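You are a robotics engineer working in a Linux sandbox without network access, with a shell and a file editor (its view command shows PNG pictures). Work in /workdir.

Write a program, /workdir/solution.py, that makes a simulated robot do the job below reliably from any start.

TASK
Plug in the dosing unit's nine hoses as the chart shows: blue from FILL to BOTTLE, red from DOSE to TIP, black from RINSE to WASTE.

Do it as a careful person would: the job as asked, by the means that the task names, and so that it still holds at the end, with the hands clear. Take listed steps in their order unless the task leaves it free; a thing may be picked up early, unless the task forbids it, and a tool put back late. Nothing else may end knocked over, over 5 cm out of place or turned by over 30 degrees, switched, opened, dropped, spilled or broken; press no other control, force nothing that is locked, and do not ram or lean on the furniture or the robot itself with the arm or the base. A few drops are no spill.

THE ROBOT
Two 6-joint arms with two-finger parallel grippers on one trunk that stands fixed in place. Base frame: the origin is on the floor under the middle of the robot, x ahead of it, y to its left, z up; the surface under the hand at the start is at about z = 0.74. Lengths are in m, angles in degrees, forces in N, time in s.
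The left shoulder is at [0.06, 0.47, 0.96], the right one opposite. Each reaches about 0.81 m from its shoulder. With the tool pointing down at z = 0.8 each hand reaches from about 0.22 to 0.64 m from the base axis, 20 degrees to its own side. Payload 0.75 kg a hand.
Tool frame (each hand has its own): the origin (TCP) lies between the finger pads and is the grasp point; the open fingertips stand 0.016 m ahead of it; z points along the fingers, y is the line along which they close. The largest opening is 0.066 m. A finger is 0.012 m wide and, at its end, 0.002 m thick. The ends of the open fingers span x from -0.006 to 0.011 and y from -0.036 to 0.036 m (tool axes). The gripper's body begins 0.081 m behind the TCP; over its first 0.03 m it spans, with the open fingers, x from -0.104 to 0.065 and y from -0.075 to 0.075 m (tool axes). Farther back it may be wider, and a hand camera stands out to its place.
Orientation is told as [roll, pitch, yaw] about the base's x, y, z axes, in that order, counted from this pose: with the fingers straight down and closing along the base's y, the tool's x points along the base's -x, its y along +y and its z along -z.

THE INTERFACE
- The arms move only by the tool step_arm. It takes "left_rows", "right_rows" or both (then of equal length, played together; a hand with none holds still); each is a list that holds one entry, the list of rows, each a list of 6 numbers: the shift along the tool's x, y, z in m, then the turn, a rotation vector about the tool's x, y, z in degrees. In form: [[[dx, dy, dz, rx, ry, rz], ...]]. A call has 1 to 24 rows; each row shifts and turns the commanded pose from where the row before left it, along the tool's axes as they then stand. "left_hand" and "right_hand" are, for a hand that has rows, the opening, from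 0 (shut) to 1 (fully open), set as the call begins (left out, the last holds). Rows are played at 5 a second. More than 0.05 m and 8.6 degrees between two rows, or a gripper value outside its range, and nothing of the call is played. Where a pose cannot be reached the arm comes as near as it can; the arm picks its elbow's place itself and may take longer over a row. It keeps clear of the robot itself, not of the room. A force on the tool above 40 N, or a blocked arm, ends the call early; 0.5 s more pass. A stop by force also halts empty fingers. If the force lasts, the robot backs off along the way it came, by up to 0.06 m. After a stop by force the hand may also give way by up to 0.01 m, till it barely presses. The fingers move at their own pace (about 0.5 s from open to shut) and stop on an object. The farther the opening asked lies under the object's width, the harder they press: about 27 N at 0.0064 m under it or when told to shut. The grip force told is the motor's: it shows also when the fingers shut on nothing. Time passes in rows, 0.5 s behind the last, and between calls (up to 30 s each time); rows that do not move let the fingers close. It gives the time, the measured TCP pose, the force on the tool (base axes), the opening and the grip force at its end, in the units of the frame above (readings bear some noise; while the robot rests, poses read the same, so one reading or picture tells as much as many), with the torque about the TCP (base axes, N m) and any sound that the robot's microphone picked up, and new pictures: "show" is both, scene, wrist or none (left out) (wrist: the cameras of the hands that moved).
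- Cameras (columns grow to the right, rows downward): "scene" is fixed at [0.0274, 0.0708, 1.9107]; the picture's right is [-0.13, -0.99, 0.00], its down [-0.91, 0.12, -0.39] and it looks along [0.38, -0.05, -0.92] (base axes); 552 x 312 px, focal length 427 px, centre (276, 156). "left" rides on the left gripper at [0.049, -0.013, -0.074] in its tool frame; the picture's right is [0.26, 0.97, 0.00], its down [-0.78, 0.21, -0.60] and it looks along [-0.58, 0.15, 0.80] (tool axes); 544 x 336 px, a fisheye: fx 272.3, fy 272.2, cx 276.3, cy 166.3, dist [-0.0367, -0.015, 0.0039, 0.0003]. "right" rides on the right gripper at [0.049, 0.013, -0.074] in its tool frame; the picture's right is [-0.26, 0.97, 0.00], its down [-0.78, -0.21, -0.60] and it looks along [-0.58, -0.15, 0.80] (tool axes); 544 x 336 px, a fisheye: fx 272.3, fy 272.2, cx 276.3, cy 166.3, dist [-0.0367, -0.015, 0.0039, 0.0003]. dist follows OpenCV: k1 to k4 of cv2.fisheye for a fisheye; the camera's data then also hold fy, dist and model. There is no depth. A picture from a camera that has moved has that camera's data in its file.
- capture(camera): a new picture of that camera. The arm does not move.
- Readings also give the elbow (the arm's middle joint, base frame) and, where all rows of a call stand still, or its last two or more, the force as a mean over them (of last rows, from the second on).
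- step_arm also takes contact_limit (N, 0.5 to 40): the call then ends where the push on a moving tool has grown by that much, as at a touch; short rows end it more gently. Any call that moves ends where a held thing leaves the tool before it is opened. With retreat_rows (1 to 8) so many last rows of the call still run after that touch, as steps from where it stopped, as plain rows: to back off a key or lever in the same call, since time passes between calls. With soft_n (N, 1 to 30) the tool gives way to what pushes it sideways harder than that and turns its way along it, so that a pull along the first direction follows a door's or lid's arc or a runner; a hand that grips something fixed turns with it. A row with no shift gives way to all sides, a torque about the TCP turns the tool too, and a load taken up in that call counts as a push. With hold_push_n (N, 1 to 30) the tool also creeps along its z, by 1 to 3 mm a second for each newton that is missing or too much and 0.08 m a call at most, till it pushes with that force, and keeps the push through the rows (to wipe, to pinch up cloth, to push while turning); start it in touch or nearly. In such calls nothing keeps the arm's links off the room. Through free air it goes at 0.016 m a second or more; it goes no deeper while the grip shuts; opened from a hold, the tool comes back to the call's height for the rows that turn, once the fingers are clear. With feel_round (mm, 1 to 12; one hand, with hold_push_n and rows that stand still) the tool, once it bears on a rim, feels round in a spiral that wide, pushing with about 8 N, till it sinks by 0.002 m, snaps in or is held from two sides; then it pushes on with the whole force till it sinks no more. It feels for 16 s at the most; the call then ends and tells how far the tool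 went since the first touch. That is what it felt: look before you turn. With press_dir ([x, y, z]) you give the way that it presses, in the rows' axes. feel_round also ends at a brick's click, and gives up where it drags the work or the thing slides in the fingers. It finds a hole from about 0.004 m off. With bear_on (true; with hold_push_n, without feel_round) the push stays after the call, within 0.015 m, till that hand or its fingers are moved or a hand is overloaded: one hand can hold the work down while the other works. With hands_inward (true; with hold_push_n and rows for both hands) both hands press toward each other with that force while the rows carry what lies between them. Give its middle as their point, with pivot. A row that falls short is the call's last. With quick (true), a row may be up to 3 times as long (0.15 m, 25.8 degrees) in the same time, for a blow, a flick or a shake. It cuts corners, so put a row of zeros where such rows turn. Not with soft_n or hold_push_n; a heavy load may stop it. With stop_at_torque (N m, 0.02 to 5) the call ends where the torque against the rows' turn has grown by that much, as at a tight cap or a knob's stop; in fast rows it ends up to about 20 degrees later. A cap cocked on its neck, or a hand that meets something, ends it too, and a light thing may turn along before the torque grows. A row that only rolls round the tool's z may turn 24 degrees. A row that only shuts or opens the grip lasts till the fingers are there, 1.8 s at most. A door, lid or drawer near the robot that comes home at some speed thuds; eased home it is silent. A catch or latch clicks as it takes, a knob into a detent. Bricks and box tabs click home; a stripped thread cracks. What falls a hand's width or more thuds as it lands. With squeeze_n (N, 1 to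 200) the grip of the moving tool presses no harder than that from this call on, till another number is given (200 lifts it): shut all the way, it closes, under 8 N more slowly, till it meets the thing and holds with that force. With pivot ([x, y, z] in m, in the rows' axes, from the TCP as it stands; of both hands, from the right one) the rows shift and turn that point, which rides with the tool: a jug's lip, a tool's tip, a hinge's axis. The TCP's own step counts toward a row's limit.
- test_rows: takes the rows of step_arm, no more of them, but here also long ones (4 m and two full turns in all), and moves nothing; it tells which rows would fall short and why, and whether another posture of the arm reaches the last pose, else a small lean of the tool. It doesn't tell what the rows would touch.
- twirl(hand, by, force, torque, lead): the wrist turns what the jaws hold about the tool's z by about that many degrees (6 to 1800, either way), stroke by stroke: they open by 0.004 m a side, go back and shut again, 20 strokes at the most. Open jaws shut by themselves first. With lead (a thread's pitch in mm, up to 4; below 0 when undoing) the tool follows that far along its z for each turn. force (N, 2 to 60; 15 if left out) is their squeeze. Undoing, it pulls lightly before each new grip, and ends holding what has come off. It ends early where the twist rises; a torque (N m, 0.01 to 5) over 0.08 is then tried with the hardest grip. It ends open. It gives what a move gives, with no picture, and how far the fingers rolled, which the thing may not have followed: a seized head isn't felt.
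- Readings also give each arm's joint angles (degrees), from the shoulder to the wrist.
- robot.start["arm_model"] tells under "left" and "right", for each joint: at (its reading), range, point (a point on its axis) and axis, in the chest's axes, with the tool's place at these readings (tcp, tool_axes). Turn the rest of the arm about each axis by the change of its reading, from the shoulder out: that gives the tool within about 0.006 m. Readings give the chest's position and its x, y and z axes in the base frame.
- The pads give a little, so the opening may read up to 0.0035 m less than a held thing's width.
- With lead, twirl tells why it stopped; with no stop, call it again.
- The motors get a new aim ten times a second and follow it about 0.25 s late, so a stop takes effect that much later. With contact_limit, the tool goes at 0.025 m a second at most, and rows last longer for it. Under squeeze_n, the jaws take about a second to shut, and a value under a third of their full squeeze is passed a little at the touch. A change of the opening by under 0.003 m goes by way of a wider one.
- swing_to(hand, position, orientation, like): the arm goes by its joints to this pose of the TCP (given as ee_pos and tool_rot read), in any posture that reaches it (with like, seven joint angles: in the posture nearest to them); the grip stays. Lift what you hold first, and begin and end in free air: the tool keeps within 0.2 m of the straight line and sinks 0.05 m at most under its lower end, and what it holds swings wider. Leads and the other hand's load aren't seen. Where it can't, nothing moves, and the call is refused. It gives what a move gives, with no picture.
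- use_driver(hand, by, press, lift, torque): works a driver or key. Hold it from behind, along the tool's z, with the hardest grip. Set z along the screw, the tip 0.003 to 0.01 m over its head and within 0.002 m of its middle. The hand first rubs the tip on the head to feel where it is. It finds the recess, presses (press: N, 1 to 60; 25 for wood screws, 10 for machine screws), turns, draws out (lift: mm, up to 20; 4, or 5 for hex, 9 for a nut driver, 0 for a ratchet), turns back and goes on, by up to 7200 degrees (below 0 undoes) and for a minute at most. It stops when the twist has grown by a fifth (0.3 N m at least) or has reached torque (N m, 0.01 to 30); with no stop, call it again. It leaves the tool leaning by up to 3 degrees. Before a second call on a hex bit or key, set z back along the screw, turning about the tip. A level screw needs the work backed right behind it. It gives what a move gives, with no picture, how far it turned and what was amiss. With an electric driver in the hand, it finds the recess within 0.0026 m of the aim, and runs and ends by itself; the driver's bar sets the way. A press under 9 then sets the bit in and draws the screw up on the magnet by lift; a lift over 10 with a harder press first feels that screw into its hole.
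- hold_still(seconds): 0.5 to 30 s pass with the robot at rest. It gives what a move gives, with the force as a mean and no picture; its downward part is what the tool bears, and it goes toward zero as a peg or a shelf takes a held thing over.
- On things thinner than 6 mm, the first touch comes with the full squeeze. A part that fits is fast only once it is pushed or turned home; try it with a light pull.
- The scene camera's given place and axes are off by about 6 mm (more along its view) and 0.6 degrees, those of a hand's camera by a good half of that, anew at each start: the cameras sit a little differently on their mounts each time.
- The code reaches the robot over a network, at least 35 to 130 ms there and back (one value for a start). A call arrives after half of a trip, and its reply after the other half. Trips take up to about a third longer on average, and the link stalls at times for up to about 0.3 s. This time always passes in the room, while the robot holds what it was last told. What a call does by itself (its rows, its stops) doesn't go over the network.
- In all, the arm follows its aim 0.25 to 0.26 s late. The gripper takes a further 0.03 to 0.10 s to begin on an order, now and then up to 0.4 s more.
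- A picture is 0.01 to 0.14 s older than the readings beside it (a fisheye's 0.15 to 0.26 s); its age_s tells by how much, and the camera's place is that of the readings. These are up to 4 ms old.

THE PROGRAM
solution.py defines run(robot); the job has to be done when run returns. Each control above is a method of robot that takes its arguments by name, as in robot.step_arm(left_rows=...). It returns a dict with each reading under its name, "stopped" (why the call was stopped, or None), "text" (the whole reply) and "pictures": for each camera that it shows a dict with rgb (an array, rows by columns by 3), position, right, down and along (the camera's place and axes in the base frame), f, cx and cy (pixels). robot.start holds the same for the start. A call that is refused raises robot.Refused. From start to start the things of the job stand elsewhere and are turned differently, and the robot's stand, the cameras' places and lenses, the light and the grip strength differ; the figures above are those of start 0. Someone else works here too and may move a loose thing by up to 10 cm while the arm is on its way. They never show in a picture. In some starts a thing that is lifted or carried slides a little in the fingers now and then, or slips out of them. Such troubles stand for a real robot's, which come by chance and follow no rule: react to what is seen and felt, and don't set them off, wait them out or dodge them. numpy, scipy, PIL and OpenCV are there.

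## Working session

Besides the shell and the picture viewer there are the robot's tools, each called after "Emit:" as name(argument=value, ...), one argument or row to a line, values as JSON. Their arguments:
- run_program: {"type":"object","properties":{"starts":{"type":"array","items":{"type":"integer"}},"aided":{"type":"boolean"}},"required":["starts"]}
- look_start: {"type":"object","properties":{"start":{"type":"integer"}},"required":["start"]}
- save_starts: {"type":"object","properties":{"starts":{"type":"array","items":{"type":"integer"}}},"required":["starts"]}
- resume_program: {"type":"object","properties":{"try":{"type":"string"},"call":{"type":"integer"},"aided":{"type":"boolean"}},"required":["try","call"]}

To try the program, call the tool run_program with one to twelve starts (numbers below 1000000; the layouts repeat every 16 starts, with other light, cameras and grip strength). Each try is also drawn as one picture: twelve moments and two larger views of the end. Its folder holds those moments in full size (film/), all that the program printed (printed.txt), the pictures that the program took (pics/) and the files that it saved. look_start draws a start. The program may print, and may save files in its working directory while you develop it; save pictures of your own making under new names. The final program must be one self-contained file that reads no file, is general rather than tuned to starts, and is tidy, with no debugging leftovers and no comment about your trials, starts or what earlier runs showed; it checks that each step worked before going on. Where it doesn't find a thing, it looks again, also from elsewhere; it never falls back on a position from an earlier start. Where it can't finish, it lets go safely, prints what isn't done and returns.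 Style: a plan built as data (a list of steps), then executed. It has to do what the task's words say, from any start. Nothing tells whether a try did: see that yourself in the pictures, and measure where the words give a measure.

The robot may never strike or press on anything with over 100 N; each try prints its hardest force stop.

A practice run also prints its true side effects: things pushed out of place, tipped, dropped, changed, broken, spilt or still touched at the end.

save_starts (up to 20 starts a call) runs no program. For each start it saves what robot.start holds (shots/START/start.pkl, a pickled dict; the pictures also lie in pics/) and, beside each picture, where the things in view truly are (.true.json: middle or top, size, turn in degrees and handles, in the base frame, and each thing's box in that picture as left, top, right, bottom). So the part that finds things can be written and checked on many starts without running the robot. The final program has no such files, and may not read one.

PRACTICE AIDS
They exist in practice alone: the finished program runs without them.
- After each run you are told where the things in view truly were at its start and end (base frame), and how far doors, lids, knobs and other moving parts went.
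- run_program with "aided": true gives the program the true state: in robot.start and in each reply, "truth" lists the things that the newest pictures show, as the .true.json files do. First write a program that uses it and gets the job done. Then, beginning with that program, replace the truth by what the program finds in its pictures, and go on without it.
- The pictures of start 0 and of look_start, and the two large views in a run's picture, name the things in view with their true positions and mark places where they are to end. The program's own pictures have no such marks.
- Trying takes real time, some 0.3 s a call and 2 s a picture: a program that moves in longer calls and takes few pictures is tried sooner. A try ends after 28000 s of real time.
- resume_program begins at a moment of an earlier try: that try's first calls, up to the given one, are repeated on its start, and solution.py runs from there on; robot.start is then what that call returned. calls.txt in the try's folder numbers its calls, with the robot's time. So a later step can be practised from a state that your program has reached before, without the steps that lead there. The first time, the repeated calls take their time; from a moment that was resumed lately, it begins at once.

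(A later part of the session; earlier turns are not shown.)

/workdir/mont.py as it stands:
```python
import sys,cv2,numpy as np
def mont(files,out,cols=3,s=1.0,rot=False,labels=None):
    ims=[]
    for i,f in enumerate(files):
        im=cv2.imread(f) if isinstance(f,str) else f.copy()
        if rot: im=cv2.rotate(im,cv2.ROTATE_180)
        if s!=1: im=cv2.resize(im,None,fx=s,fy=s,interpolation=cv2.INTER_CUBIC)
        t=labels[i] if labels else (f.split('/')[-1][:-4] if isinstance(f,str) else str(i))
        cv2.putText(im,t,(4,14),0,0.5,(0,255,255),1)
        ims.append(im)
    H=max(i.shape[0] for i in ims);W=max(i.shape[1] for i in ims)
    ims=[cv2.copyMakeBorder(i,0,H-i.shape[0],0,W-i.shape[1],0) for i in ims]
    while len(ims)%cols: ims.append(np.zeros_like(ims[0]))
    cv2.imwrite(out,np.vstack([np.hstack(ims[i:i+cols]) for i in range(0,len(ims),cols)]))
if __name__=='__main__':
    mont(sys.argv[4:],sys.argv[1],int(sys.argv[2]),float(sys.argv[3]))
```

```bash
cd /workdir && cat dev/harness.py dev/ld.py dev/replay.py t19.py shp.py; cat runs/011_start5/dbg.txt | cut -c1-200 | head -150
```

```text
# ==== development harness
import pickle as _pickle, time as _time, traceback as _tb, os as _os
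np.set_printoptions(linewidth=220, suppress=True, precision=2)
_LOG = []; _NOTES = []
class _Logged:
    def __init__(s, robot):
        s._r = robot; s.start = robot.start; s.Refused = robot.Refused; _LOG.append(('start', {}, robot.start))
    def __getattr__(s, name):
        def call(**k):
            o = getattr(s._r, name)(**k); _LOG.append((name, k, o)); return o
        return call
def _say(*a):
    t = [o['time'] for _, _, o in _LOG if 'time' in o][-1]
    _OUT.write(f'[{len(_LOG)-1} {t}] ' + ' '.join(str(np.round(x, 2)) if isinstance(x, (float, np.ndarray)) else str(x) for x in a) + '\n'); _OUT.flush()
def _keep(kind, **k): _NOTES.append((kind, len(_LOG) - 1, k))
_run = run
def run(robot):
    global _OUT
    _OUT = open('dbg.txt', 'w'); t = _time.time()
    try: _run(_Logged(robot))
    except BaseException:
        _OUT.write(_tb.format_exc()); raise
    finally:
        _say('wall', _time.time() - t, 'cpu', _time.process_time())
        for _, _, o in _LOG:
            for p in (o.get('pictures') or {}).values():
                if 'rgb' in p: p['png'] = cv2.imencode('.png', p.pop('rgb'))[1]
        _pickle.dump((_LOG, _NOTES), open('log.pkl', 'wb'))
import pickle,cv2,sys,glob,numpy as np,types
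np.set_printoptions(linewidth=220,suppress=True,precision=2)
sys.path.insert(0,'/workdir')
from mont import mont
def src():
    m=types.ModuleType('S');sys.modules['S']=m;m._say=lambda *a:None;m._keep=lambda *a,**k:None
    exec(compile(''.join(open(f).read() for f in sorted(glob.glob('/workdir/src/*.py'))),'src','exec'),m.__dict__);return m
def load(run,pics=True):
    L,N=pickle.load(open(glob.glob(f'/workdir/runs/{run}*')[0]+'/log.pkl','rb'))
    if pics:
        for _,_,o in L:
            for p in (o.get('pictures') or {}).values(): p['rgb']=cv2.imdecode(p.pop('png'),1)
    return L,N
from ld import *
def replay(S,L):
    """per call: (side, aim, reading, force) with the aim rebuilt from the rows"""
    class R: start=L[0][2]
    A={s:S.Arm(R,s) for s in('left','right')};out={}
    for i,(n,k,o) in enumerate(L):
        if n not in('step_arm','swing_to'): continue
        s=k.get('hand') or ('left' if 'left_rows' in k else 'right');a=A[s];a.note(o)
        if n=='swing_to':
            P=S.frame(k['position']);P[:3,:3]=S.Rotation.from_euler('xyz',k['orientation'],degrees=True).as_matrix();a.aim=a.solve(P@S.frame(turn=np.pi*S.Y));aims=[a.aim]
        else:
            P=a.pose(a.aim);aims=[]
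            for r in k[s+'_rows'][0]: P=P@S.frame(r[:3],np.radians(r[3:]));aims.append(a.solve(P))
            a.aim=a.reading if o['stopped'] else aims[-1]
        out[i]=(s,a.aim,a.reading,a.force,aims,a)
    return out
import sys;sys.path.insert(0,'dev')
from replay import *
S=src();L,N=load(sys.argv[1],False);R=replay(S,L);a,b=map(int,sys.argv[2:4]);last=None
f=lambda v:' '.join(f'{x:5.2f}' for x in v)
for i in range(a,b):
    if i not in R: continue
    s,aim,q,F,aims,arm=R[i]
    if last is None: print(q/S.DEG)
    else: print(i,len(aims),'da',f((aim-last[0])/S.DEG),'| dq',f((q-last[1])/S.DEG),'| lag',f((aim-q)/S.DEG),F)
    last=aim,q
import sys;sys.path.insert(0,'dev')
from ld import *
L,N=load(sys.argv[1]);ims=[];lab=[]
for c in sys.argv[4:]:
    for k,p in (L[int(c)][2].get('pictures') or {}).items():
        ims.append(np.uint8(255*(p['rgb'][...,::-1]/255.)**.8));lab.append(c+k[0])
mont(ims,'v/a.png',int(sys.argv[2]),float(sys.argv[3]),labels=lab)
[9 24.3] calibrated left 6 [-0.    0.3   0.02  2.02 -1.44 -0.83] [434.22 -70.63 774.06] 5.36 dict_keys([0, 1, 2])
[21 64.1] calibrated right 6 [ 0.14  0.28 -0.36 -0.39 -0.38  3.73] [428.15 -74.76 774.04] 28.23 dict_keys([0, 1, 2])
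[26 80.3] ===== blue hose into ALKALI BOTTLE left
[26 80.3] hover [-101.38  174.26  -28.23] -162.39 cost 0.03 gap 32.0
[28 89.6] hover [-117.88  403.44  -28.17] -169.26 cost 0.04 gap 32.0
[30 96.8]   relocate [-2.98 -0.   -0.63] [0.05 1.5  0.95] z 2.53 0.59 0.46
[34 100.0]   relocate [ 4.44 -1.61 -4.55] [ 0.08 -0.77 -1.73] z -2.02 0.52 0.73
[36 101.5]   down [-1.53 -0.81  1.23] [ 3.6  1.1 15.9]
[38 105.0]   held [-2.59 -0.27 13.35] was [-1.02  0.   13.85] [ 1.13 -2.84 -0.31] 0.57 0.01
[38 105.0] landing 0.23 76.0 [-62.62 233.   -28.  ]
[42 120.0]   align 97 [ 0.26 -0.13  0.23]
[42 120.0]   held [-2.33 -0.52 12.48] was [-2.59 -0.27 13.35] [ 0.06  1.19 -1.25] 0.73 0.01
[46 122.6]   align 88 [ 1.26 -0.09  0.68]
[46 122.6]   held [-2.47 -0.45 12.58] was [-2.33 -0.52 12.48] [-0.02  1.25 -1.17] 0.7 0.01
[46 122.6]     nose [-6.58 -2.52 -0.85] [-0.13 -0.15  0.03] pushed 0.0 [  6.  -10.5  -2.7] []
[47 123.4]     nose [-3.49  1.45 -3.59] [-0.32 -0.17 -0.21] pushed 0.0 [  6.5 -13.1  -4.6] []
[48 124.2]     nose [-3.78  3.16 -3.73] [-0.7  -0.39 -0.24] pushed 0.0 [ 0.5  1.2 -4.2] []
[49 124.9]     nose [-3.39  0.7  -2.14] [-0.24 -0.26  0.11] pushed 0.0 [ 1.7 -2.1 -4.8] []
[50 125.7]     nose [-2.84 -0.13  0.23] [-0.15 -0.14  0.13] pushed 0.0 [ 0.6  1.2 -4.2] []
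[51 126.4]     nose [-2.31  0.26  0.7 ] [-0.05 -0.04 -0.34] pushed 0.97 [ 2.1 -6.2 -5.8] []
[52 127.1]     nose [-2.31  0.26  0.8 ] [-0.05 -0.04 -0.34] pushed 0.97 [ 3.6 -6.2 -5.4] []
[53 127.9]     nose [-1.78 -0.2   0.43] [ 0.52 -0.01 -0.24] pushed 0.44 [  5.1 -10.4  -3.3] []
[54 128.6]     nose [-1.85  0.14  1.25] [0.02 0.06 0.5 ] pushed 2.51 [-5.1  8.5 -5.8] []
[55 129.4]     nose [-1.73  0.26  2.03] [-0.07 -0.14  0.35] pushed 2.38 [-5.9 10.  -4.7] []
[56 130.1]     nose [-1.72  0.13  2.15] [ 0.14 -0.13 -0.08] pushed 4.38 [-6.3  9.9 -2.5] []
[57 130.8]     nose [-0.32 -0.23  1.75] [ 0.33 -0.11 -0.22] pushed 4.98 [-11.7  19.3  -0.5] []
[58 131.6]     nose [ 2.08 -0.    1.79] [-0.07  0.17 -0.56] pushed 4.58 [-13.4  21.7   1.6] []
[59 132.5]     nose [ 3.45 -0.92  0.92] [ 0.25 -0.3  -1.09] pushed 5.2 [-7.3  7.6  5.7] []
[60 133.3]     nose [ 3.43 -1.09  0.15] [ 0.03 -0.21 -0.25] pushed 7.23 [-6.7  6.8  3.3] []
[61 134.0]     nose [ 3.8  -1.24 -1.01] [-0.09 -0.12  0.33] pushed 8.86 [-6.6  5.8  2.3] []
[62 134.9]     nose [ 3.66 -1.3  -1.86] [-0.11 -0.03  0.83] pushed 11.0 [-5.6  3.   2.2] []
[63 135.6]     nose [ 3.75 -1.25 -2.17] [-0.11 -0.03  0.94] pushed 12.91 [ 0.5 -6.7  0.6] []
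[64 136.3]     nose [ 3.75 -1.15 -2.17] [-0.11 -0.03  0.94] pushed 14.91 [-0.1 -6.8 -2.5] []
[65 137.1]     nose [ 3.87 -0.75 -1.76] [-0.21  0.16  0.91] pushed 16.78 [-4.  -0.7 -6. ] []
[66 137.8]     nose [ 3.78 -0.46 -1.66] [-0.31  0.16  0.98] pushed 18.88 [-2.1 -3.6 -8.2] []
[67 138.7]     nose [3.64 0.3  0.17] [-0.38 -0.14  0.33] pushed 21.02 [-3.9 -1.7 -5.9] []
[68 139.4]     nose [3.87 0.27 1.12] [-0.36 -0.23  0.02] pushed 22.79 [-8.4  5.6 -6.6] []
[70 142.7]   align 70 [0.63 0.49 0.01]
[70 142.7]   held [-2.11 -0.34 12.68] was [-2.47 -0.45 12.58] [-0.47  0.    0.68] 0.57 0.01
[74 145.1]   align 93 [-1.01 -0.42 -0.43]
[74 145.1]   held [-2.06 -0.15 13.21] was [-2.11 -0.34 12.68] [-0.44  1.21  0.72] 0.62 0.01
[74 145.1]     nose [-5.09  0.66  2.49] [-0.09  1.27  0.27] pushed 0.0 [ 1.4 -2.1  1.9] []
[75 145.9]     nose [-7.44  1.16 -4.55] [-0.65  0.36  0.37] pushed 0.0 [-6.6 10.5  1.3] []
[76 146.6]     nose [-4.46 -0.26 -0.53] [-0.27 -0.1   0.04] pushed 0.0 [-7.3 10.8  2.2] []
[77 147.4]     nose [-0.83  0.56 -0.04] [ 0.01 -0.08 -0.27] pushed 0.0 [-4.5  6.4  1.6] []
[78 148.1]     nose [0.8  0.77 0.25] [ 0.01 -0.08 -0.48] pushed 0.37 [-8.3 13.9  3.2] []
[79 148.9]     nose [ 1.73  0.69 -0.19] [-0.28 -0.28 -0.49] pushed 1.44 [-10.7  16.9   5.3] []
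[80 149.6]     nose [ 2.89  0.12 -0.45] [-0.   -0.37 -0.2 ] pushed 2.28 [-5.3  6.8  4.4] []
[81 150.3]     nose [ 2.99  0.12 -0.55] [-0.   -0.37 -0.2 ] pushed 4.18 [-8.1 10.5  4.4] []
[82 151.1]     nose [ 2.99  0.16 -0.56] [-0.11 -0.37 -0.04] pushed 6.18 [-13.4  18.8   5.2] []
[83 151.8]     nose [ 4.31  0.22 -0.42] [-0.11 -0.27  0.06] pushed 6.86 [-6.6  6.9  3.2] []
[84 152.6]     nose [ 4.51  0.16 -0.46] [-0.12 -0.17  0.17] pushed 8.66 [-8.   9.1  4.5] []
[85 153.3]     nose [ 4.62  0.3  -0.47] [-0.21 -0.17  0.13] pushed 10.55 [-12.7  16.3   3.3] []
[86 154.1]     nose [ 5.42  0.16 -0.51] [-0.03 -0.07  0.1 ] pushed 11.75 [-7.1  5.8  4.6] []
[87 154.8]     nose [ 5.41  0.16 -0.61] [-0.03 -0.07  0.1 ] pushed 13.75 [-13.2  12.6   4.4] []
[88 155.6]     nose [ 5.51  0.12 -0.61] [-0.03 -0.07  0.2 ] pushed 15.66 [-11.2  12.    3.9] []
[89 156.4]     nose [ 5.52  0.28 -0.64] [-0.32 -0.27  0.49] pushed 17.65 [-16.1  19.8   1.1] []
[90 157.1]     nose [ 5.63  0.17 -0.64] [-0.32 -0.27  0.29] pushed 19.54 [-19.   22.8   1.1] []
[91 157.9]     nose [ 5.84  0.18 -0.7 ] [-0.41 -0.36  0.15] pushed 21.33 [-20.5  23.8   1.9] []
[92 158.6]     nose [ 6.25  0.23 -0.8 ] [-0.31 -0.36 -0.22] pushed 22.92 [-18.9  24.3   2.5] []
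[94 161.9]   align 78 [0.22 0.32 0.01]
[94 161.9]   held [-2.18 -0.35 12.74] was [-2.06 -0.15 13.21] [ 5.32  2.05 -1.01] 0.57 0.01
[98 164.2]   align None [0.22 0.32 0.01]
[98 164.2]   held [-2.7  -0.07 13.39] was [-2.18 -0.35 12.74] [0.46 3.44 0.81] 0.62 0.01
[98 164.2]     nose [-6.27  2.14 -2.97] [-0.12  1.12 -0.35] pushed 0.0 [ 1.2 -1.5  3.3] []
[99 165.0]     nose [-5.69  3.19 -5.29] [-0.91  0.33  0.18] pushed 0.0 [-7.3 10.8  2.2] []
[100 165.8]     nose [-2.35 -1.43 -0.27] [-0.16 -0.13  0.14] pushed 0.0 [-6.5 12.   1.6] []
[101 166.5]     nose [-2.69 -0.79 -2.03] [-0.26 -0.23  0.11] pushed 0.33 [ 2.5 -5.6 -0.4] []
[102 167.2]     nose [-4.1   1.73 -7.25] [-0.34 -0.45 -0.08] pushed 1.75 [ 5.2 -9.6 -1.9] []
[103 168.0]     nose [-4.57  3.47 -7.28] [-0.82 -0.65 -0.13] pushed 1.75 [ 0.2 -0.5 -3.9] []
[104 168.7]     nose [-1.13  0.15 -0.74] [-0.35 -0.23 -0.12] pushed 1.75 [-0.4  2.1 -3. ] []
[105 169.4]     nose [-1.11  0.1   0.36] [-0.35 -0.22 -0.23] pushed 1.72 [-0.7  2.2 -5.5] []
[106 170.2]     nose [ 0.   -1.46  1.35] [ 0.03  0.08 -0.11] pushed 2.61 [ 1.2 -3.8 -2.6] []
[107 171.0]     nose [-0.16 -3.14  1.3 ] [0.29 0.18 0.77] pushed 4.77 [  4.1 -10.7  -3.6] []
[108 171.8]     nose [ 0.24 -2.01  0.33] [0.09 0.08 0.82] pushed 6.38 [  6.8 -14.   -5.8] []
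[109 172.6]     nose [ 1.22  0.69 -1.01] [ 0.31 -0.03  0.09] pushed 7.4 [  5.9 -12.   -5. ] []
[110 173.4]     nose [0.54 1.09 0.1 ] [-0.09 -0.32  0.36] pushed 10.08 [-5.1  4.8 -6.2] []
[111 174.1]     nose [0.5  1.24 2.39] [-0.17 -0.51 -0.29] pushed 12.12 [-7.4  7.3 -5. ] []
[113 177.4]   align 88 [ 0.03  0.23 -0.15]
[113 177.4]   held [-2.26 -0.21 13.62] was [-2.7  -0.07 13.39] [-3.24  0.64  1.36] 0.54 0.01
[117 179.8]   align 96 [0.07 0.21 0.31]
[117 179.8]   held [-2.67 -0.03 14.7 ] was [-2.26 -0.21 13.62] [ 2.9  -1.97 -0.65] 0.59 0.01
[117 179.8]     nose [-4.18 -1.33 -2.45] [ 0.33 -2.24  0.13] pushed 0.0 [  5.1 -10.6  -4.5] []
[118 180.9]     nose [-0.12  1.24  2.18] [-0.2  -0.97  0.28] pushed 0.0 [  7.2 -11.6  -4.5] []
[119 181.6]     nose [1.   0.91 1.9 ] [ 0.17 -0.28 -0.04] pushed 0.88 [  6.  -12.2  -5.6] []
[120 182.3]     nose [1.   0.94 2.06] [ 0.17 -0.19  0.06] pushed 2.87 [-1.9  2.8 -5.3] []
[121 183.1]     nose [0.95 0.8  2.8 ] [-0.01 -0.28 -0.12] pushed 4.93 [-9.5 15.  -2.5] []
[122 183.8]     nose [1.24 0.46 2.6 ] [ 0.08 -0.28 -0.09] pushed 6.64 [-9.  13.4 -0.1] []
[123 184.8]     nose [4.32 0.65 2.37] [-0.03  0.21 -0.32] pushed 5.56 [-11.2  16.4   3.1] []
[124 185.5]     nose [4.94 0.31 2.37] [-0.03  0.21 -0.42] pushed 6.94 [-15.7  22.    5.7] []
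[125 186.3]     nose [ 5.72 -0.17  1.07] [ 0.06  0.22 -0.48] pushed 8.16 [-16.1  20.9   7.2] []
[126 187.0]     nose [ 6.16 -0.61 -0.09] [ 0.07 -0.36 -0.21] pushed 9.72 [-17.3  23.2   7.7] []
[127 187.8]     nose [ 6.23 -0.72 -1.01] [ 0.07 -0.56 -0.12] pushed 11.65 [-18.8  25.    7.8] []
[128 188.5]     nose [ 6.33 -0.72 -1.01] [ 0.07 -0.56 -0.12] pushed 13.55 [-15.2  18.7   6.5] []
[129 189.2]     nose [ 7.41 -1.26 -1.88] [ 0.23 -0.16  0.17] pushed 14.47 [-9.3  6.7  6. ] []
[130 190.0]     nose [ 7.53 -1.12 -1.79] [-0.17  0.02  0.83] pushed 16.35 [-12.6  13.5   2.5] []
[131 190.7]     nose [ 7.53 -1.08 -1.8 ] [-0.26  0.02  0.99] pushed 18.35 [-11.1  10.1   1.1] []
[132 191.4]     nose [ 7.74 -1.03 -1.82] [-0.07  0.12  0.57] pushed 20.14 [-3.5 -3.8 -0.1] []
[133 192.2]     nose [ 7.75 -0.21 -1.74] [-0.36  0.11  0.86] pushed 22.13 [-8.7  6.6 -4.3] []
[135 195.5] TROUBLE the plug would not go in
[138 199.5] hover [-95.62 177.24 -23.67] -163.61 cost 0.8 gap 32.0
[140 208.3] hover [128.56 244.61 -28.15] 16.95 cost 1.19 gap 32.0
[143 220.6]   relocate [-0.38 -0.31  0.75] [ 0.03 -0.06 -0.24] z 0.84 0.85 0.82
[148 225.7]   relocate [-1.    0.63 -0.52] [0.15 1.34 0.33] z 0.32 0.73 0.86
[150 227.2]   down [ 0.6  -0.69  1.12] [ 2.4 -1.9 -5.2]
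[151 228.6] TROUBLE the left hand does not hold a plug
[154 233.0] wall 476.79 cpu 13.33
```

```bash
cd /workdir && grep -n "feel_round\|hold_push\|press_dir\|soft_n" dev/*.py | cut -c1-220; for r in runs/00[3-9]*; do echo $r; grep -c "feel_round\|hold_push" $r/calls.txt; done; cat runs/011_start2/dbg.txt | cut -c1-160 | sed -n 1,60p
```

```text
dev/e2.py:5:        o=a.play([a.qc]*3,show='wrist',hold_push_n=15,feel_round=3,press_dir=[float(v) for v in Rg[:,0]]);print(o['text'])
runs/003_start0
0
runs/004_start0
0
runs/005_start0
0
runs/005_start16
0
runs/006_start0
0
runs/007_start0
0
runs/008_start0
0
runs/009_start0
0
[9 25.9] calibrated left 6 [ 0.   -0.05  0.39  2.94  0.39 -1.77] [430.55 -65.93 774.26] 13.81 dict_keys([0, 1, 2])
[21 66.3] calibrated right 6 [ 1.41  0.87 -0.49 -2.2  -1.63 -0.01] [426.56 -69.55 772.66] 32.66 dict_keys([0, 1, 2])
[26 82.8] ===== blue hose into ALKALI BOTTLE left
[26 82.8] hover [-168.66  233.51  -28.02] 177.71 cost 0.06 gap 32.0
[29 95.9]   relocate [-1.31 -0.33  0.59] [-0.34  0.92  0.28] z 1.5 0.73 0.89
[32 98.5]   relocate [ 0.17 -0.13 -3.18] [-0.54  0.62 -0.26] z -1.68 0.64 0.84
[34 100.1]   down [-0.   -0.74  1.74] [-6.6  9.3 14.9]
[35 100.9] TROUBLE the left arm stopped: stopped in row 1 (left hand): the force on the tool passed its limit at 40 N (the readings are from after the stop); th
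[39 106.5] hover [143.55 407.96 -27.96] 8.78 cost 0.08 gap 32.0
[42 119.1]   relocate [-0.4   0.02  0.48] [0.14 0.83 0.18] z 0.79 0.83 0.92
[45 121.8]   relocate [ 1.17 -0.55 -1.64] [-0.42  1.   -0.23] z -0.85 0.75 0.92
[46 122.6]   down [0.1  0.53 0.25] [-6.4  1.1  4.6]
[48 126.2]   held [ 0.28 -0.62 11.14] was [ 0.23  0.   12.36] [-2.52 -0.55  0.46] 0.83 0.01
[48 126.2] landing 0.7 76.0 [-62.62 233.   -28.  ]
[52 141.3]   align 103 [-0.22  0.19 -0.14]
[52 141.3]   held [ 0.64 -0.7  10.73] was [ 0.28 -0.62 11.14] [-2.74 -0.43  0.64] 0.83 0.01
[56 143.8]   align 101 [-0.69  0.93 -0.82]
[56 143.8]   held [ 0.59 -0.71 10.67] was [ 0.64 -0.7  10.73] [-2.69 -0.46  0.76] 0.81 0.01
[56 143.8]     nose [-5.23  0.13 -0.43] [-0.05 -0.   -0.08] pushed 0.0 [ 0.8 -2.4  2.1] []
[57 144.7]     nose [-4.31  2.58 -2.54] [-0.54 -0.23  0.05] pushed 0.0 [-6.9 11.1  1.2] []
[58 145.4]     nose [-2.91  1.01 -0.83] [-0.44 -0.22 -0.04] pushed 0.0 [-6.2  9.4  2.1] []
[59 146.2]     nose [-2.13 -0.36  0.11] [-0.26 -0.11  0.02] pushed 0 [-6.5 11.2  0.7] []
[60 147.0]     nose [-0.26 -0.16  0.14] [ 0.01 -0.01  0.03] pushed 0 [-3.3  5.   3. ] []
[61 147.8]     nose [-0.28 -0.19 -0.03] [-0.09 -0.12  0.19] pushed 2.02 [-6.6 10.   2.7] []
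[62 148.6]     nose [ 0.29 -0.75  0.86] [ 0.1  -0.12  0.25] pushed 3.45 [-8.2 11.6  2.3] []
[63 149.4]     nose [ 0.59 -0.75  0.75] [ 0.1  -0.12  0.25] pushed 5.15 [-6.4 10.2  2.8] []
[64 150.1]     nose [ 0.69 -0.75  0.75] [ 0.1  -0.12  0.25] pushed 7.05 [-4.9  5.6  4.7] []
[65 150.9]     nose [ 1.21 -0.69  0.63] [ 0.2  -0.01 -0.01] pushed 8.53 [-3.2  1.6  3.6] []
[66 151.7]     nose [ 1.21 -0.69  0.53] [ 0.2  -0.01 -0.01] pushed 10.53 [-8.3  9.9  3.3] []
[67 152.5]     nose [ 1.89 -0.83  0.51] [ 0.29 -0.01  0.03] pushed 11.85 [-6.6  4.   3.8] []
[68 153.3]     nose [ 2.01 -0.84  0.46] [-0.01  0.07  0.42] pushed 13.73 [-10.    9.5   5.3] []
[69 154.1]     nose [ 2.21 -0.93  0.1 ] [-0.21 -0.04  0.54] pushed 15.52 [-11.1  11.5   5. ] []
[70 154.9]     nose [ 3.   -0.83  0.1 ] [-0.11 -0.03  0.47] pushed 16.73 [-4.9  0.5  5.6] []
[71 155.7]     nose [ 3.21 -0.85  0.11] [-0.01 -0.02  0.21] pushed 18.52 [-5.5 -1.4  5.2] []
[72 156.4]     nose [ 3.31 -0.85  0.01] [-0.01 -0.02  0.21] pushed 20.43 [-3.4 -3.2  3.7] []
[73 157.2]     nose [ 3.39 -0.83 -0.11] [-0.02 -0.03  0.41] pushed 22.35 [-7.4  1.6  4.2] []
[75 160.6]   align 64 [-0.26  0.66 -0.43]
[75 160.6]   held [ 0.84 -0.71  9.99] was [ 0.59 -0.71 10.67] [-4.74  3.81  1.45] 0.83 0.01
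[79 163.2]   align 73 [-0.02  0.72 -0.68]
[79 163.2]   held [ 0.54 -0.66 10.37] was [ 0.84 -0.71  9.99] [-4.97  4.42  1.46] 0.83 0.01
[79 163.2]     nose [-5.37  0.59 -0.69] [-0.25  0.28 -0.25] pushed 0.0 [  8.7 -14.8  -4.7] []
[80 164.1]     nose [-5.51 -0.45  2.17] [ 0.04  0.09 -0.19] pushed 0.0 [-1.2  2.3 -3. ] []
[81 165.0]     nose [-1.51  0.3   3.98] [ 0.22  0.18 -0.25] pushed 0.0 [-3.   4.3 -1.8] []
[82 165.8]     nose [-1.44 -0.7   4.6 ] [0.3  0.27 0.18] pushed 0 [-4.5  7.7  0.5] []
[83 166.6]     nose [-1.31 -3.06  4.91] [0.78 0.37 0.32] pushed 0 [-2.1  2.2  2.3] []
[84 167.4]     nose [-1.42 -2.92  4.52] [0.88 0.38 0.15] pushed 0.11 [-0.2 -2.5  2.6] []
[85 168.2]     nose [-1.02 -0.69  1.43] [0.5  0.17 0.05] pushed 0 [-5.7  8.   3.1] []
[86 168.9]     nose [-0.92 -0.69  1.33] [0.5  0.17 0.05] pushed 0 [-2.2  3.3  4.1] []
[87 169.7]     nose [-1.11 -0.55 -0.12] [-0.    0.05  0.5 ] pushed 2.19 [-6.6  7.4  3.4] []
[88 170.5]     nose [-0.91 -0.66 -0.82] [-0.1   0.04  0.57] pushed 3.99 [-7.1  8.7  3.7] []
[89 171.3]     nose [-0.9  -0.57 -1.16] [-0.19 -0.05  0.44] pushed 5.98 [-6.1  7.5  2.7] []
[90 172.1]     nose [-0.89 -0.52 -1.1 ] [-0.29 -0.15  0.4 ] pushed 7.97 [-8.   8.8  1.4] []
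[91 172.8]     nose [-0.87 -0.54 -1.09] [-0.28 -0.14  0.2 ] pushed 9.96 [-4.3  1.9  2.1] []
[92 173.7]     nose [-0.87 -0.54 -1.09] [-0.28 -0.14  0.2 ] pushed 11.96 [-2.6 -2.7  2.4] []
[93 174.4]     nose [-0.27 -0.55 -3.03] [ 0.11 -0.15  0.23] pushed 13.35 [  3.5 -13.8   0.6] []
[95 177.8]   align 65 [-0.41  0.34 -0.04]
[95 177.8]   held [ 0.48 -0.93  8.76] was [ 0.54 -0.66 10.37] [ 9.68  7.56 -2.3 ] 0.53 0.01
[97 178.8]   align 68 [ 2.5   1.32 -0.14]
[97 178.8]   held [ 0.76 -0.74  8.66] was [ 0.48 -0.93  8.76] [3.43 6.87 0.44] 0.55 0.01
[97 178.8]     nose [-9.34 -1.49 -0.35] [ 0.58 -0.22 -0.34] pushed 0.0 [-6.6 11.   1.6] []
```

```bash
cd /workdir && python3 t19.py 011_start5 39 93
```

```text
[-16.42  12.06  82.59 -10.71 103.96 152.86]
40 16 da -25.35  0.74  3.42 -10.20 -34.74 -96.41 | dq -25.09 -0.26  3.44 -10.03 -34.19 -96.42 | lag -0.30 -0.51 -0.52 -0.18 -0.54 -0.08 [-6.8  6.3 -1.6]
41 15 da -15.64 18.44 -3.60 18.82 -22.43 -54.62 | dq -15.69 18.39 -3.61 18.51 -22.45 -54.26 | lag -0.25 -0.47 -0.51  0.14 -0.51 -0.43 [-3.8  8.1  1. ]
42 16 da -4.72 21.49 -18.65 22.57  2.78 -78.10 | dq -5.30 21.40 -18.49 22.72  2.65 -78.81 | lag  0.34 -0.38 -0.67 -0.02 -0.38  0.27 [-4.3  7.2  2.5]
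43 2 da  2.35  1.99 -5.06 -6.45  3.88  6.10 | dq  2.59  1.73 -4.34 -6.28  3.00  6.17 | lag  0.09 -0.12 -1.39 -0.19  0.50  0.21 [-6.3 11.2  1.8]
44 1 da -0.70  0.26 -0.72 -0.18  0.88 -0.00 | dq -0.37  0.76 -1.61 -0.61  1.51  0.37 | lag -0.24 -0.63 -0.50  0.24 -0.13 -0.16 [-6.  11.4  2. ]
45 1 da  0.46 -1.44  0.90  0.44 -0.63 -0.07 | dq -0.01  0.04 -0.08  0.53 -0.22 -0.24 | lag  0.23 -2.11  0.49  0.15 -0.54  0.01 [  6.  -10.5  -2.7]
47 1 da  0.38 -0.32  0.50 -0.00 -0.38  0.28 | dq  0.42  0.02  0.50  0.12 -0.37  0.04 | lag  0.19 -2.46  0.48  0.03 -0.56  0.25 [  6.5 -13.1  -4.6]
48 1 da -0.06 -0.23 -0.23 -0.09  0.17  0.18 | dq  0.06 -0.06  0.04 -0.11  0.43  0.19 | lag  0.07 -2.62  0.21  0.05 -0.81  0.24 [ 0.5  1.2 -4.2]
49 1 da -0.14 -0.08 -0.47 -0.02 -0.01  0.04 | dq -0.01 -0.05 -0.15 -0.18 -0.35  0.34 | lag -0.06 -2.66 -0.11  0.21 -0.47 -0.07 [ 1.7 -2.1 -4.8]
50 1 da -0.07 -0.18 -0.02  0.15  0.01 -0.21 | dq -0.01 -0.09 -0.26  0.01  0.22  0.06 | lag -0.12 -2.75  0.13  0.35 -0.67 -0.34 [ 0.6  1.2 -4.2]
51 1 da  0.12  0.10 -0.11  0.06 -0.13 -0.03 | dq -0.00 -0.03  0.01  0.21  0.01 -0.58 | lag  0.00 -2.62  0.02  0.20 -0.81  0.21 [ 2.1 -6.2 -5.8]
52 1 da  0.01  0.04  0.06 -0.05 -0.21  0.23 | dq  0.00 -0.01 -0.00 -0.00  0.01  0.00 | lag  0.02 -2.57  0.08  0.16 -1.03  0.44 [ 3.6 -6.2 -5.4]
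53 1 da  0.01  0.05  0.07 -0.04 -0.22  0.22 | dq  0.13 -0.22  0.58 -0.20 -0.92  0.07 | lag -0.10 -2.30 -0.43  0.31 -0.33  0.59 [  5.1 -10.4  -3.3]
54 1 da  0.15  0.43 -0.81 -0.04  0.60  0.52 | dq -0.01 -0.04 -0.11  0.05  0.38  0.86 | lag  0.05 -1.82 -1.13  0.22 -0.11  0.25 [-5.1  8.5 -5.8]
55 1 da -0.04  0.23 -0.20  0.10  0.11 -0.42 | dq  0.04  0.06 -0.36 -0.22  0.46  0.11 | lag -0.03 -1.65 -0.98  0.55 -0.47 -0.28 [-5.9 10.  -4.7]
56 1 da  0.12  0.47 -0.49  0.13 -0.03 -0.20 | dq -0.03 -0.00  0.01  0.06 -0.07 -0.54 | lag  0.12 -1.18 -1.47  0.62 -0.43  0.06 [-6.3  9.9 -2.5]
57 1 da  0.14  0.49 -0.53  0.06  0.03  0.20 | dq  0.12  0.19 -0.27 -0.08 -0.09 -0.02 | lag  0.14 -0.87 -1.73  0.75 -0.30  0.28 [-11.7  19.3  -0.5]
58 1 da  0.17  0.32 -0.36  0.06  0.12  0.37 | dq  0.03  0.53 -1.01  0.48  0.78 -0.30 | lag  0.28 -1.08 -1.08  0.33 -0.96  0.95 [-13.4  21.7   1.6]
59 1 da  0.29  0.21 -0.15 -0.39 -0.23  0.81 | dq  0.21  0.50 -0.96 -0.66  0.41  0.03 | lag  0.36 -1.37 -0.28  0.61 -1.60  1.74 [-7.3  7.6  5.7]
60 1 da  0.25 -0.09  0.32 -0.01 -0.41  0.98 | dq  0.03 -0.00  0.17 -0.03 -0.21  0.88 | lag  0.58 -1.46 -0.13  0.63 -1.80  1.84 [-6.7  6.8  3.3]
61 1 da  0.23 -0.16  0.31  0.06 -0.29  0.34 | dq  0.05  0.09  0.08  0.00 -0.25  0.59 | lag  0.76 -1.71  0.10  0.69 -1.85  1.58 [-6.6  5.8  2.3]
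62 1 da  0.23 -0.26  0.25  0.07 -0.09 -0.05 | dq  0.02 -0.08  0.36  0.01 -0.42  0.44 | lag  0.97 -1.89 -0.00  0.74 -1.51  1.09 [-5.6  3.   2.2]
63 1 da  0.21 -0.26  0.08  0.09  0.20 -0.38 | dq  0.02  0.00  0.05 -0.03 -0.08  0.12 | lag  1.16 -2.16  0.02  0.86 -1.22  0.58 [ 0.5 -6.7  0.6]
64 1 da  0.20 -0.26  0.01  0.10  0.28 -0.45 | dq  0.01 -0.02  0.04  0.00 -0.02 -0.00 | lag  1.35 -2.40 -0.01  0.96 -0.92  0.13 [-0.1 -6.8 -2.5]
65 1 da  0.19 -0.23 -0.04  0.10  0.31 -0.45 | dq -0.05 -0.09  0.14  0.30 -0.03 -0.20 | lag  1.59 -2.54 -0.20  0.76 -0.58 -0.11 [-4.  -0.7 -6. ]
66 1 da  0.22 -0.11 -0.22 -0.12  0.35 -0.31 | dq -0.00 -0.03  0.04  0.02  0.07  0.08 | lag  1.82 -2.62 -0.46  0.62 -0.30 -0.50 [-2.1 -3.6 -8.2]
67 1 da  0.21 -0.07 -0.27 -0.12  0.32 -0.38 | dq  0.02 -0.05 -0.38 -0.21  0.75 -0.39 | lag  2.01 -2.65 -0.35  0.71 -0.73 -0.50 [-3.9 -1.7 -5.9]
68 1 da  0.18  0.06 -0.11 -0.00 -0.21 -0.12 | dq  0.01  0.05 -0.32 -0.08  0.37 -0.19 | lag  2.17 -2.64 -0.13  0.78 -1.30 -0.43 [-8.4  5.6 -6.6]
69 2 da -2.17  1.26  0.13 -0.63  0.76  0.43 | dq -0.06 -0.09  0.70  0.41 -1.02 -0.27 | lag  0.06 -1.28 -0.70 -0.26  0.48  0.27 [  6.9 -12.3  -1. ]
70 9 da -1.92 -2.89  5.34  1.36 -2.60 -2.83 | dq -1.61 -1.87  4.69  1.05 -2.01 -2.25 | lag -0.25 -2.31 -0.05  0.05 -0.12 -0.32 [  8.  -14.3  -4.5]
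71 1 da  0.95 -0.18 -0.95  1.00 -0.97  0.62 | dq  0.79 -0.25 -0.51  0.86 -1.04  0.20 | lag -0.09 -2.24 -0.50  0.20 -0.04  0.10 [  7.9 -12.5  -5. ]
72 1 da -0.48  0.00  0.71  0.14  0.00  0.42 | dq -0.16 -0.22  0.12  0.04  0.25  0.70 | lag -0.41 -2.02  0.09  0.30 -0.29 -0.18 [ 3.9 -6.3 -3.6]
73 1 da -0.16  1.62  0.14  0.10  0.07 -0.28 | dq -0.30  0.02  0.30  0.29 -0.07 -0.14 | lag -0.27 -0.42 -0.06  0.11 -0.15 -0.32 [ 1.4 -2.1  1.9]
75 1 da  0.49  0.91 -1.52 -1.35  0.76  1.13 | dq  0.01  0.88 -0.66 -0.85  0.58  0.65 | lag  0.21 -0.38 -0.93 -0.39  0.03  0.16 [-6.6 10.5  1.3]
76 1 da  0.33 -0.04 -0.89 -0.72  0.56  0.54 | dq  0.37  0.15 -1.26 -0.97  0.88  0.72 | lag  0.18 -0.57 -0.56 -0.14 -0.29 -0.02 [-7.3 10.8  2.2]
77 1 da  0.29  0.11 -0.30 -0.13 -0.08  0.31 | dq  0.37  0.10 -0.27 -0.16 -0.11  0.11 | lag  0.09 -0.55 -0.59 -0.11 -0.27  0.18 [-4.5  6.4  1.6]
78 1 da  0.18  0.17 -0.41 -0.11  0.12  0.47 | dq  0.13  0.17 -0.40 -0.02  0.24 -0.01 | lag  0.14 -0.55 -0.60 -0.19 -0.38  0.66 [-8.3 13.9  3.2]
79 1 da  0.18  0.22 -0.45 -0.16  0.08  0.64 | dq  0.09  0.41 -0.83 -0.23  0.72  0.37 | lag  0.23 -0.74 -0.22 -0.13 -1.02  0.94 [-10.7  16.9   5.3]
80 1 da  0.18 -0.00 -0.04 -0.05 -0.34  0.49 | dq  0.19  0.04 -0.03 -0.36 -0.34  0.57 | lag  0.22 -0.79 -0.23  0.18 -1.02  0.87 [-5.3  6.8  4.4]
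81 1 da  0.14 -0.01 -0.09  0.17 -0.08  0.21 | dq  0.01  0.02 -0.02 -0.00 -0.00  0.01 | lag  0.35 -0.82 -0.30  0.36 -1.10  1.07 [-8.1 10.5  4.4]
82 1 da  0.14 -0.02 -0.10  0.17 -0.07  0.22 | dq  0.01  0.01 -0.04 -0.02  0.07  0.21 | lag  0.49 -0.85 -0.36  0.54 -1.24  1.07 [-13.4  18.8   5.2]
83 1 da  0.13 -0.03 -0.06  0.19 -0.12  0.06 | dq  0.10  0.09 -0.17  0.04  0.00  0.20 | lag  0.52 -0.96 -0.25  0.69 -1.36  0.94 [-6.6  6.9  3.2]
84 1 da  0.15  0.03 -0.16  0.11 -0.05  0.05 | dq -0.00 -0.01  0.06  0.09 -0.11  0.04 | lag  0.67 -0.93 -0.47  0.71 -1.30  0.95 [-8.   9.1  4.5]
85 1 da  0.16  0.04 -0.21  0.04  0.03  0.04 | dq -0.00  0.06 -0.13  0.04  0.16 -0.01 | lag  0.83 -0.94 -0.56  0.72 -1.43  1.01 [-12.7  16.3   3.3]
86 1 da  0.17  0.03 -0.18  0.01 -0.06  0.06 | dq  0.06 -0.02  0.09  0.04 -0.29 -0.06 | lag  0.94 -0.90 -0.83  0.68 -1.19  1.13 [-7.1  5.8  4.6]
87 1 da  0.17  0.09 -0.35 -0.05  0.19  0.19 | dq  0.00  0.01  0.00  0.00 -0.01 -0.00 | lag  1.11 -0.82 -1.18  0.63 -1.00  1.32 [-13.2  12.6   4.4]
88 1 da  0.17  0.09 -0.36 -0.06  0.20  0.19 | dq  0.02 -0.00  0.01 -0.03 -0.03  0.13 | lag  1.26 -0.73 -1.55  0.61 -0.77  1.38 [-11.2  12.    3.9]
89 1 da  0.17  0.09 -0.37 -0.03  0.22  0.10 | dq  0.05  0.14 -0.37 -0.26  0.48  0.60 | lag  1.38 -0.78 -1.55  0.84 -1.03  0.88 [-16.1  19.8   1.1]
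90 1 da  0.13 -0.01 -0.12  0.16 -0.10 -0.32 | dq -0.02  0.09 -0.17  0.05  0.13 -0.22 | lag  1.53 -0.87 -1.50  0.95 -1.26  0.78 [-19.   22.8   1.1]
91 1 da  0.15 -0.05 -0.03  0.11 -0.18 -0.15 | dq  0.02  0.16 -0.35 -0.07  0.33 -0.02 | lag  1.67 -1.08 -1.18  1.14 -1.77  0.65 [-20.5  23.8   1.9]
92 1 da  0.16 -0.13  0.15  0.15 -0.38 -0.11 | dq  0.01  0.08 -0.12  0.06  0.04 -0.39 | lag  1.81 -1.29 -0.91  1.23 -2.19  0.93 [-18.9  24.3   2.5]
```

```bash
cd /workdir && cat dev/e2.py | cut -c1-260; ls runs/00[4-9]*; for r in runs/00[4-9]*; do echo == $r; tail -n 4 $r/calls.txt | cut -c1-200; grep -n -i "felt\|spiral\|first touch\|sank" $r/*.txt | head -5 | cut -c1-500; done
```

```text
def run(robot):
    x,a=resumed(robot,'007_start0',19,'right')
    try:
        g=np.array([0,.0006,.0139]);Rg=rpy(0,-20,0).T;U=(yawR(np.radians(.45)),np.array([.4248,-.0733,.7743]));S=U[1]+U[0]@sockets()[8]
        o=a.play([a.qc]*3,show='wrist',hold_push_n=15,feel_round=3,press_dir=[float(v) for v in Rg[:,0]]);print(o['text'])
        P,Rt=a.true();print('   nose',(P+Rt@(g+Rg[:,0]*.0215)-S)*1000);inhand(a,o,'blue',g,Rg);truthplug(o,S)
        o=a.play([a.qc]*3,show='wrist')
        P,Rt=a.true();print('   nose',(P+Rt@(g+Rg[:,0]*.0215)-S)*1000);truthplug(o,S)
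        o=a.play([a.qc]*3,hand=.4,show='wrist');truthplug(o,S)
    finally:
        x.save(); pickle.dump(x.cm,open('cm.pkl','wb'))
runs/004_start0:
calls.txt
film
film.png
log.pkl
pics
printed.txt
solution.py

runs/005_start0:
calls.txt
cm.pkl
film
film.png
log.pkl
pics
printed.txt
solution.py

runs/005_start16:
calls.txt
cm.pkl
film
film.png
log.pkl
pics
printed.txt
solution.py

runs/006_start0:
calls.txt
cm.pkl
film
film.png
log.pkl
pics
printed.txt
solution.py

runs/007_start0:
calls.txt
cm.pkl
film
film.png
log.pkl
pics
printed.txt
solution.py

runs/008_start0:
calls.txt
cm.pkl
film
film.png
log.pkl
pics
printed.txt
solution.py

runs/009_start0:
calls.txt
cm.pkl
film
film.png
log.pkl
pics
printed.txt
solution.py
== runs/004_start0
7 14.3 s step_arm
8 16.1 s step_arm
9 18.0 s step_arm
10 21.8 s step_arm
== runs/005_start0
158 181.1 s hold_still
159 184.7 s hold_still
160 188.3 s hold_still
161 191.7 s step_arm
== runs/005_start16
158 165.4 s hold_still
159 169.0 s hold_still
160 172.5 s hold_still
161 176.0 s step_arm
== runs/006_start0
27 34.0 s step_arm
28 35.2 s step_arm
29 36.2 s step_arm
30 37.4 s step_arm
== runs/007_start0
35 56.5 s step_arm
36 58.0 s step_arm
37 59.2 s step_arm
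38 61.1 s step_arm
== runs/008_start0
19 41.9 s step_arm
20 46.5 s step_arm
21 47.9 s step_arm
22 49.3 s step_arm
runs/008_start0/printed.txt:1:1 right  t 46.5 p [ 404.7 -223.8  783.9] err [10.1  0.4 -3.1] [-1.2  1.7  0.5] lag [ 0.9  -1.94  2.32 -3.81 -2.35  5.71] F [-0.8, -1.3, -1.1] gap 0.013 stopped in row 3 (right hand): it sank and bears again, or is held from two sides; the commanded pose is now the measured one ['the right tool went since the first touch: [0.0051, -0.0005, -0.0013]', 'stopped in row 3 (right hand): it sank and bears again, or is held from two sides; the commanded pose is now the meas
runs/008_start0/printed.txt:22:the right tool went since the first touch: [0.0051, -0.0005, -0.0013]
runs/008_start0/printed.txt:25:stopped in row 3 (right hand): it sank and bears again, or is held from two sides; the commanded pose is now the measured one
== runs/009_start0
48 66.9 s step_arm
49 68.0 s step_arm
50 68.8 s step_arm
51 70.2 s step_arm
```

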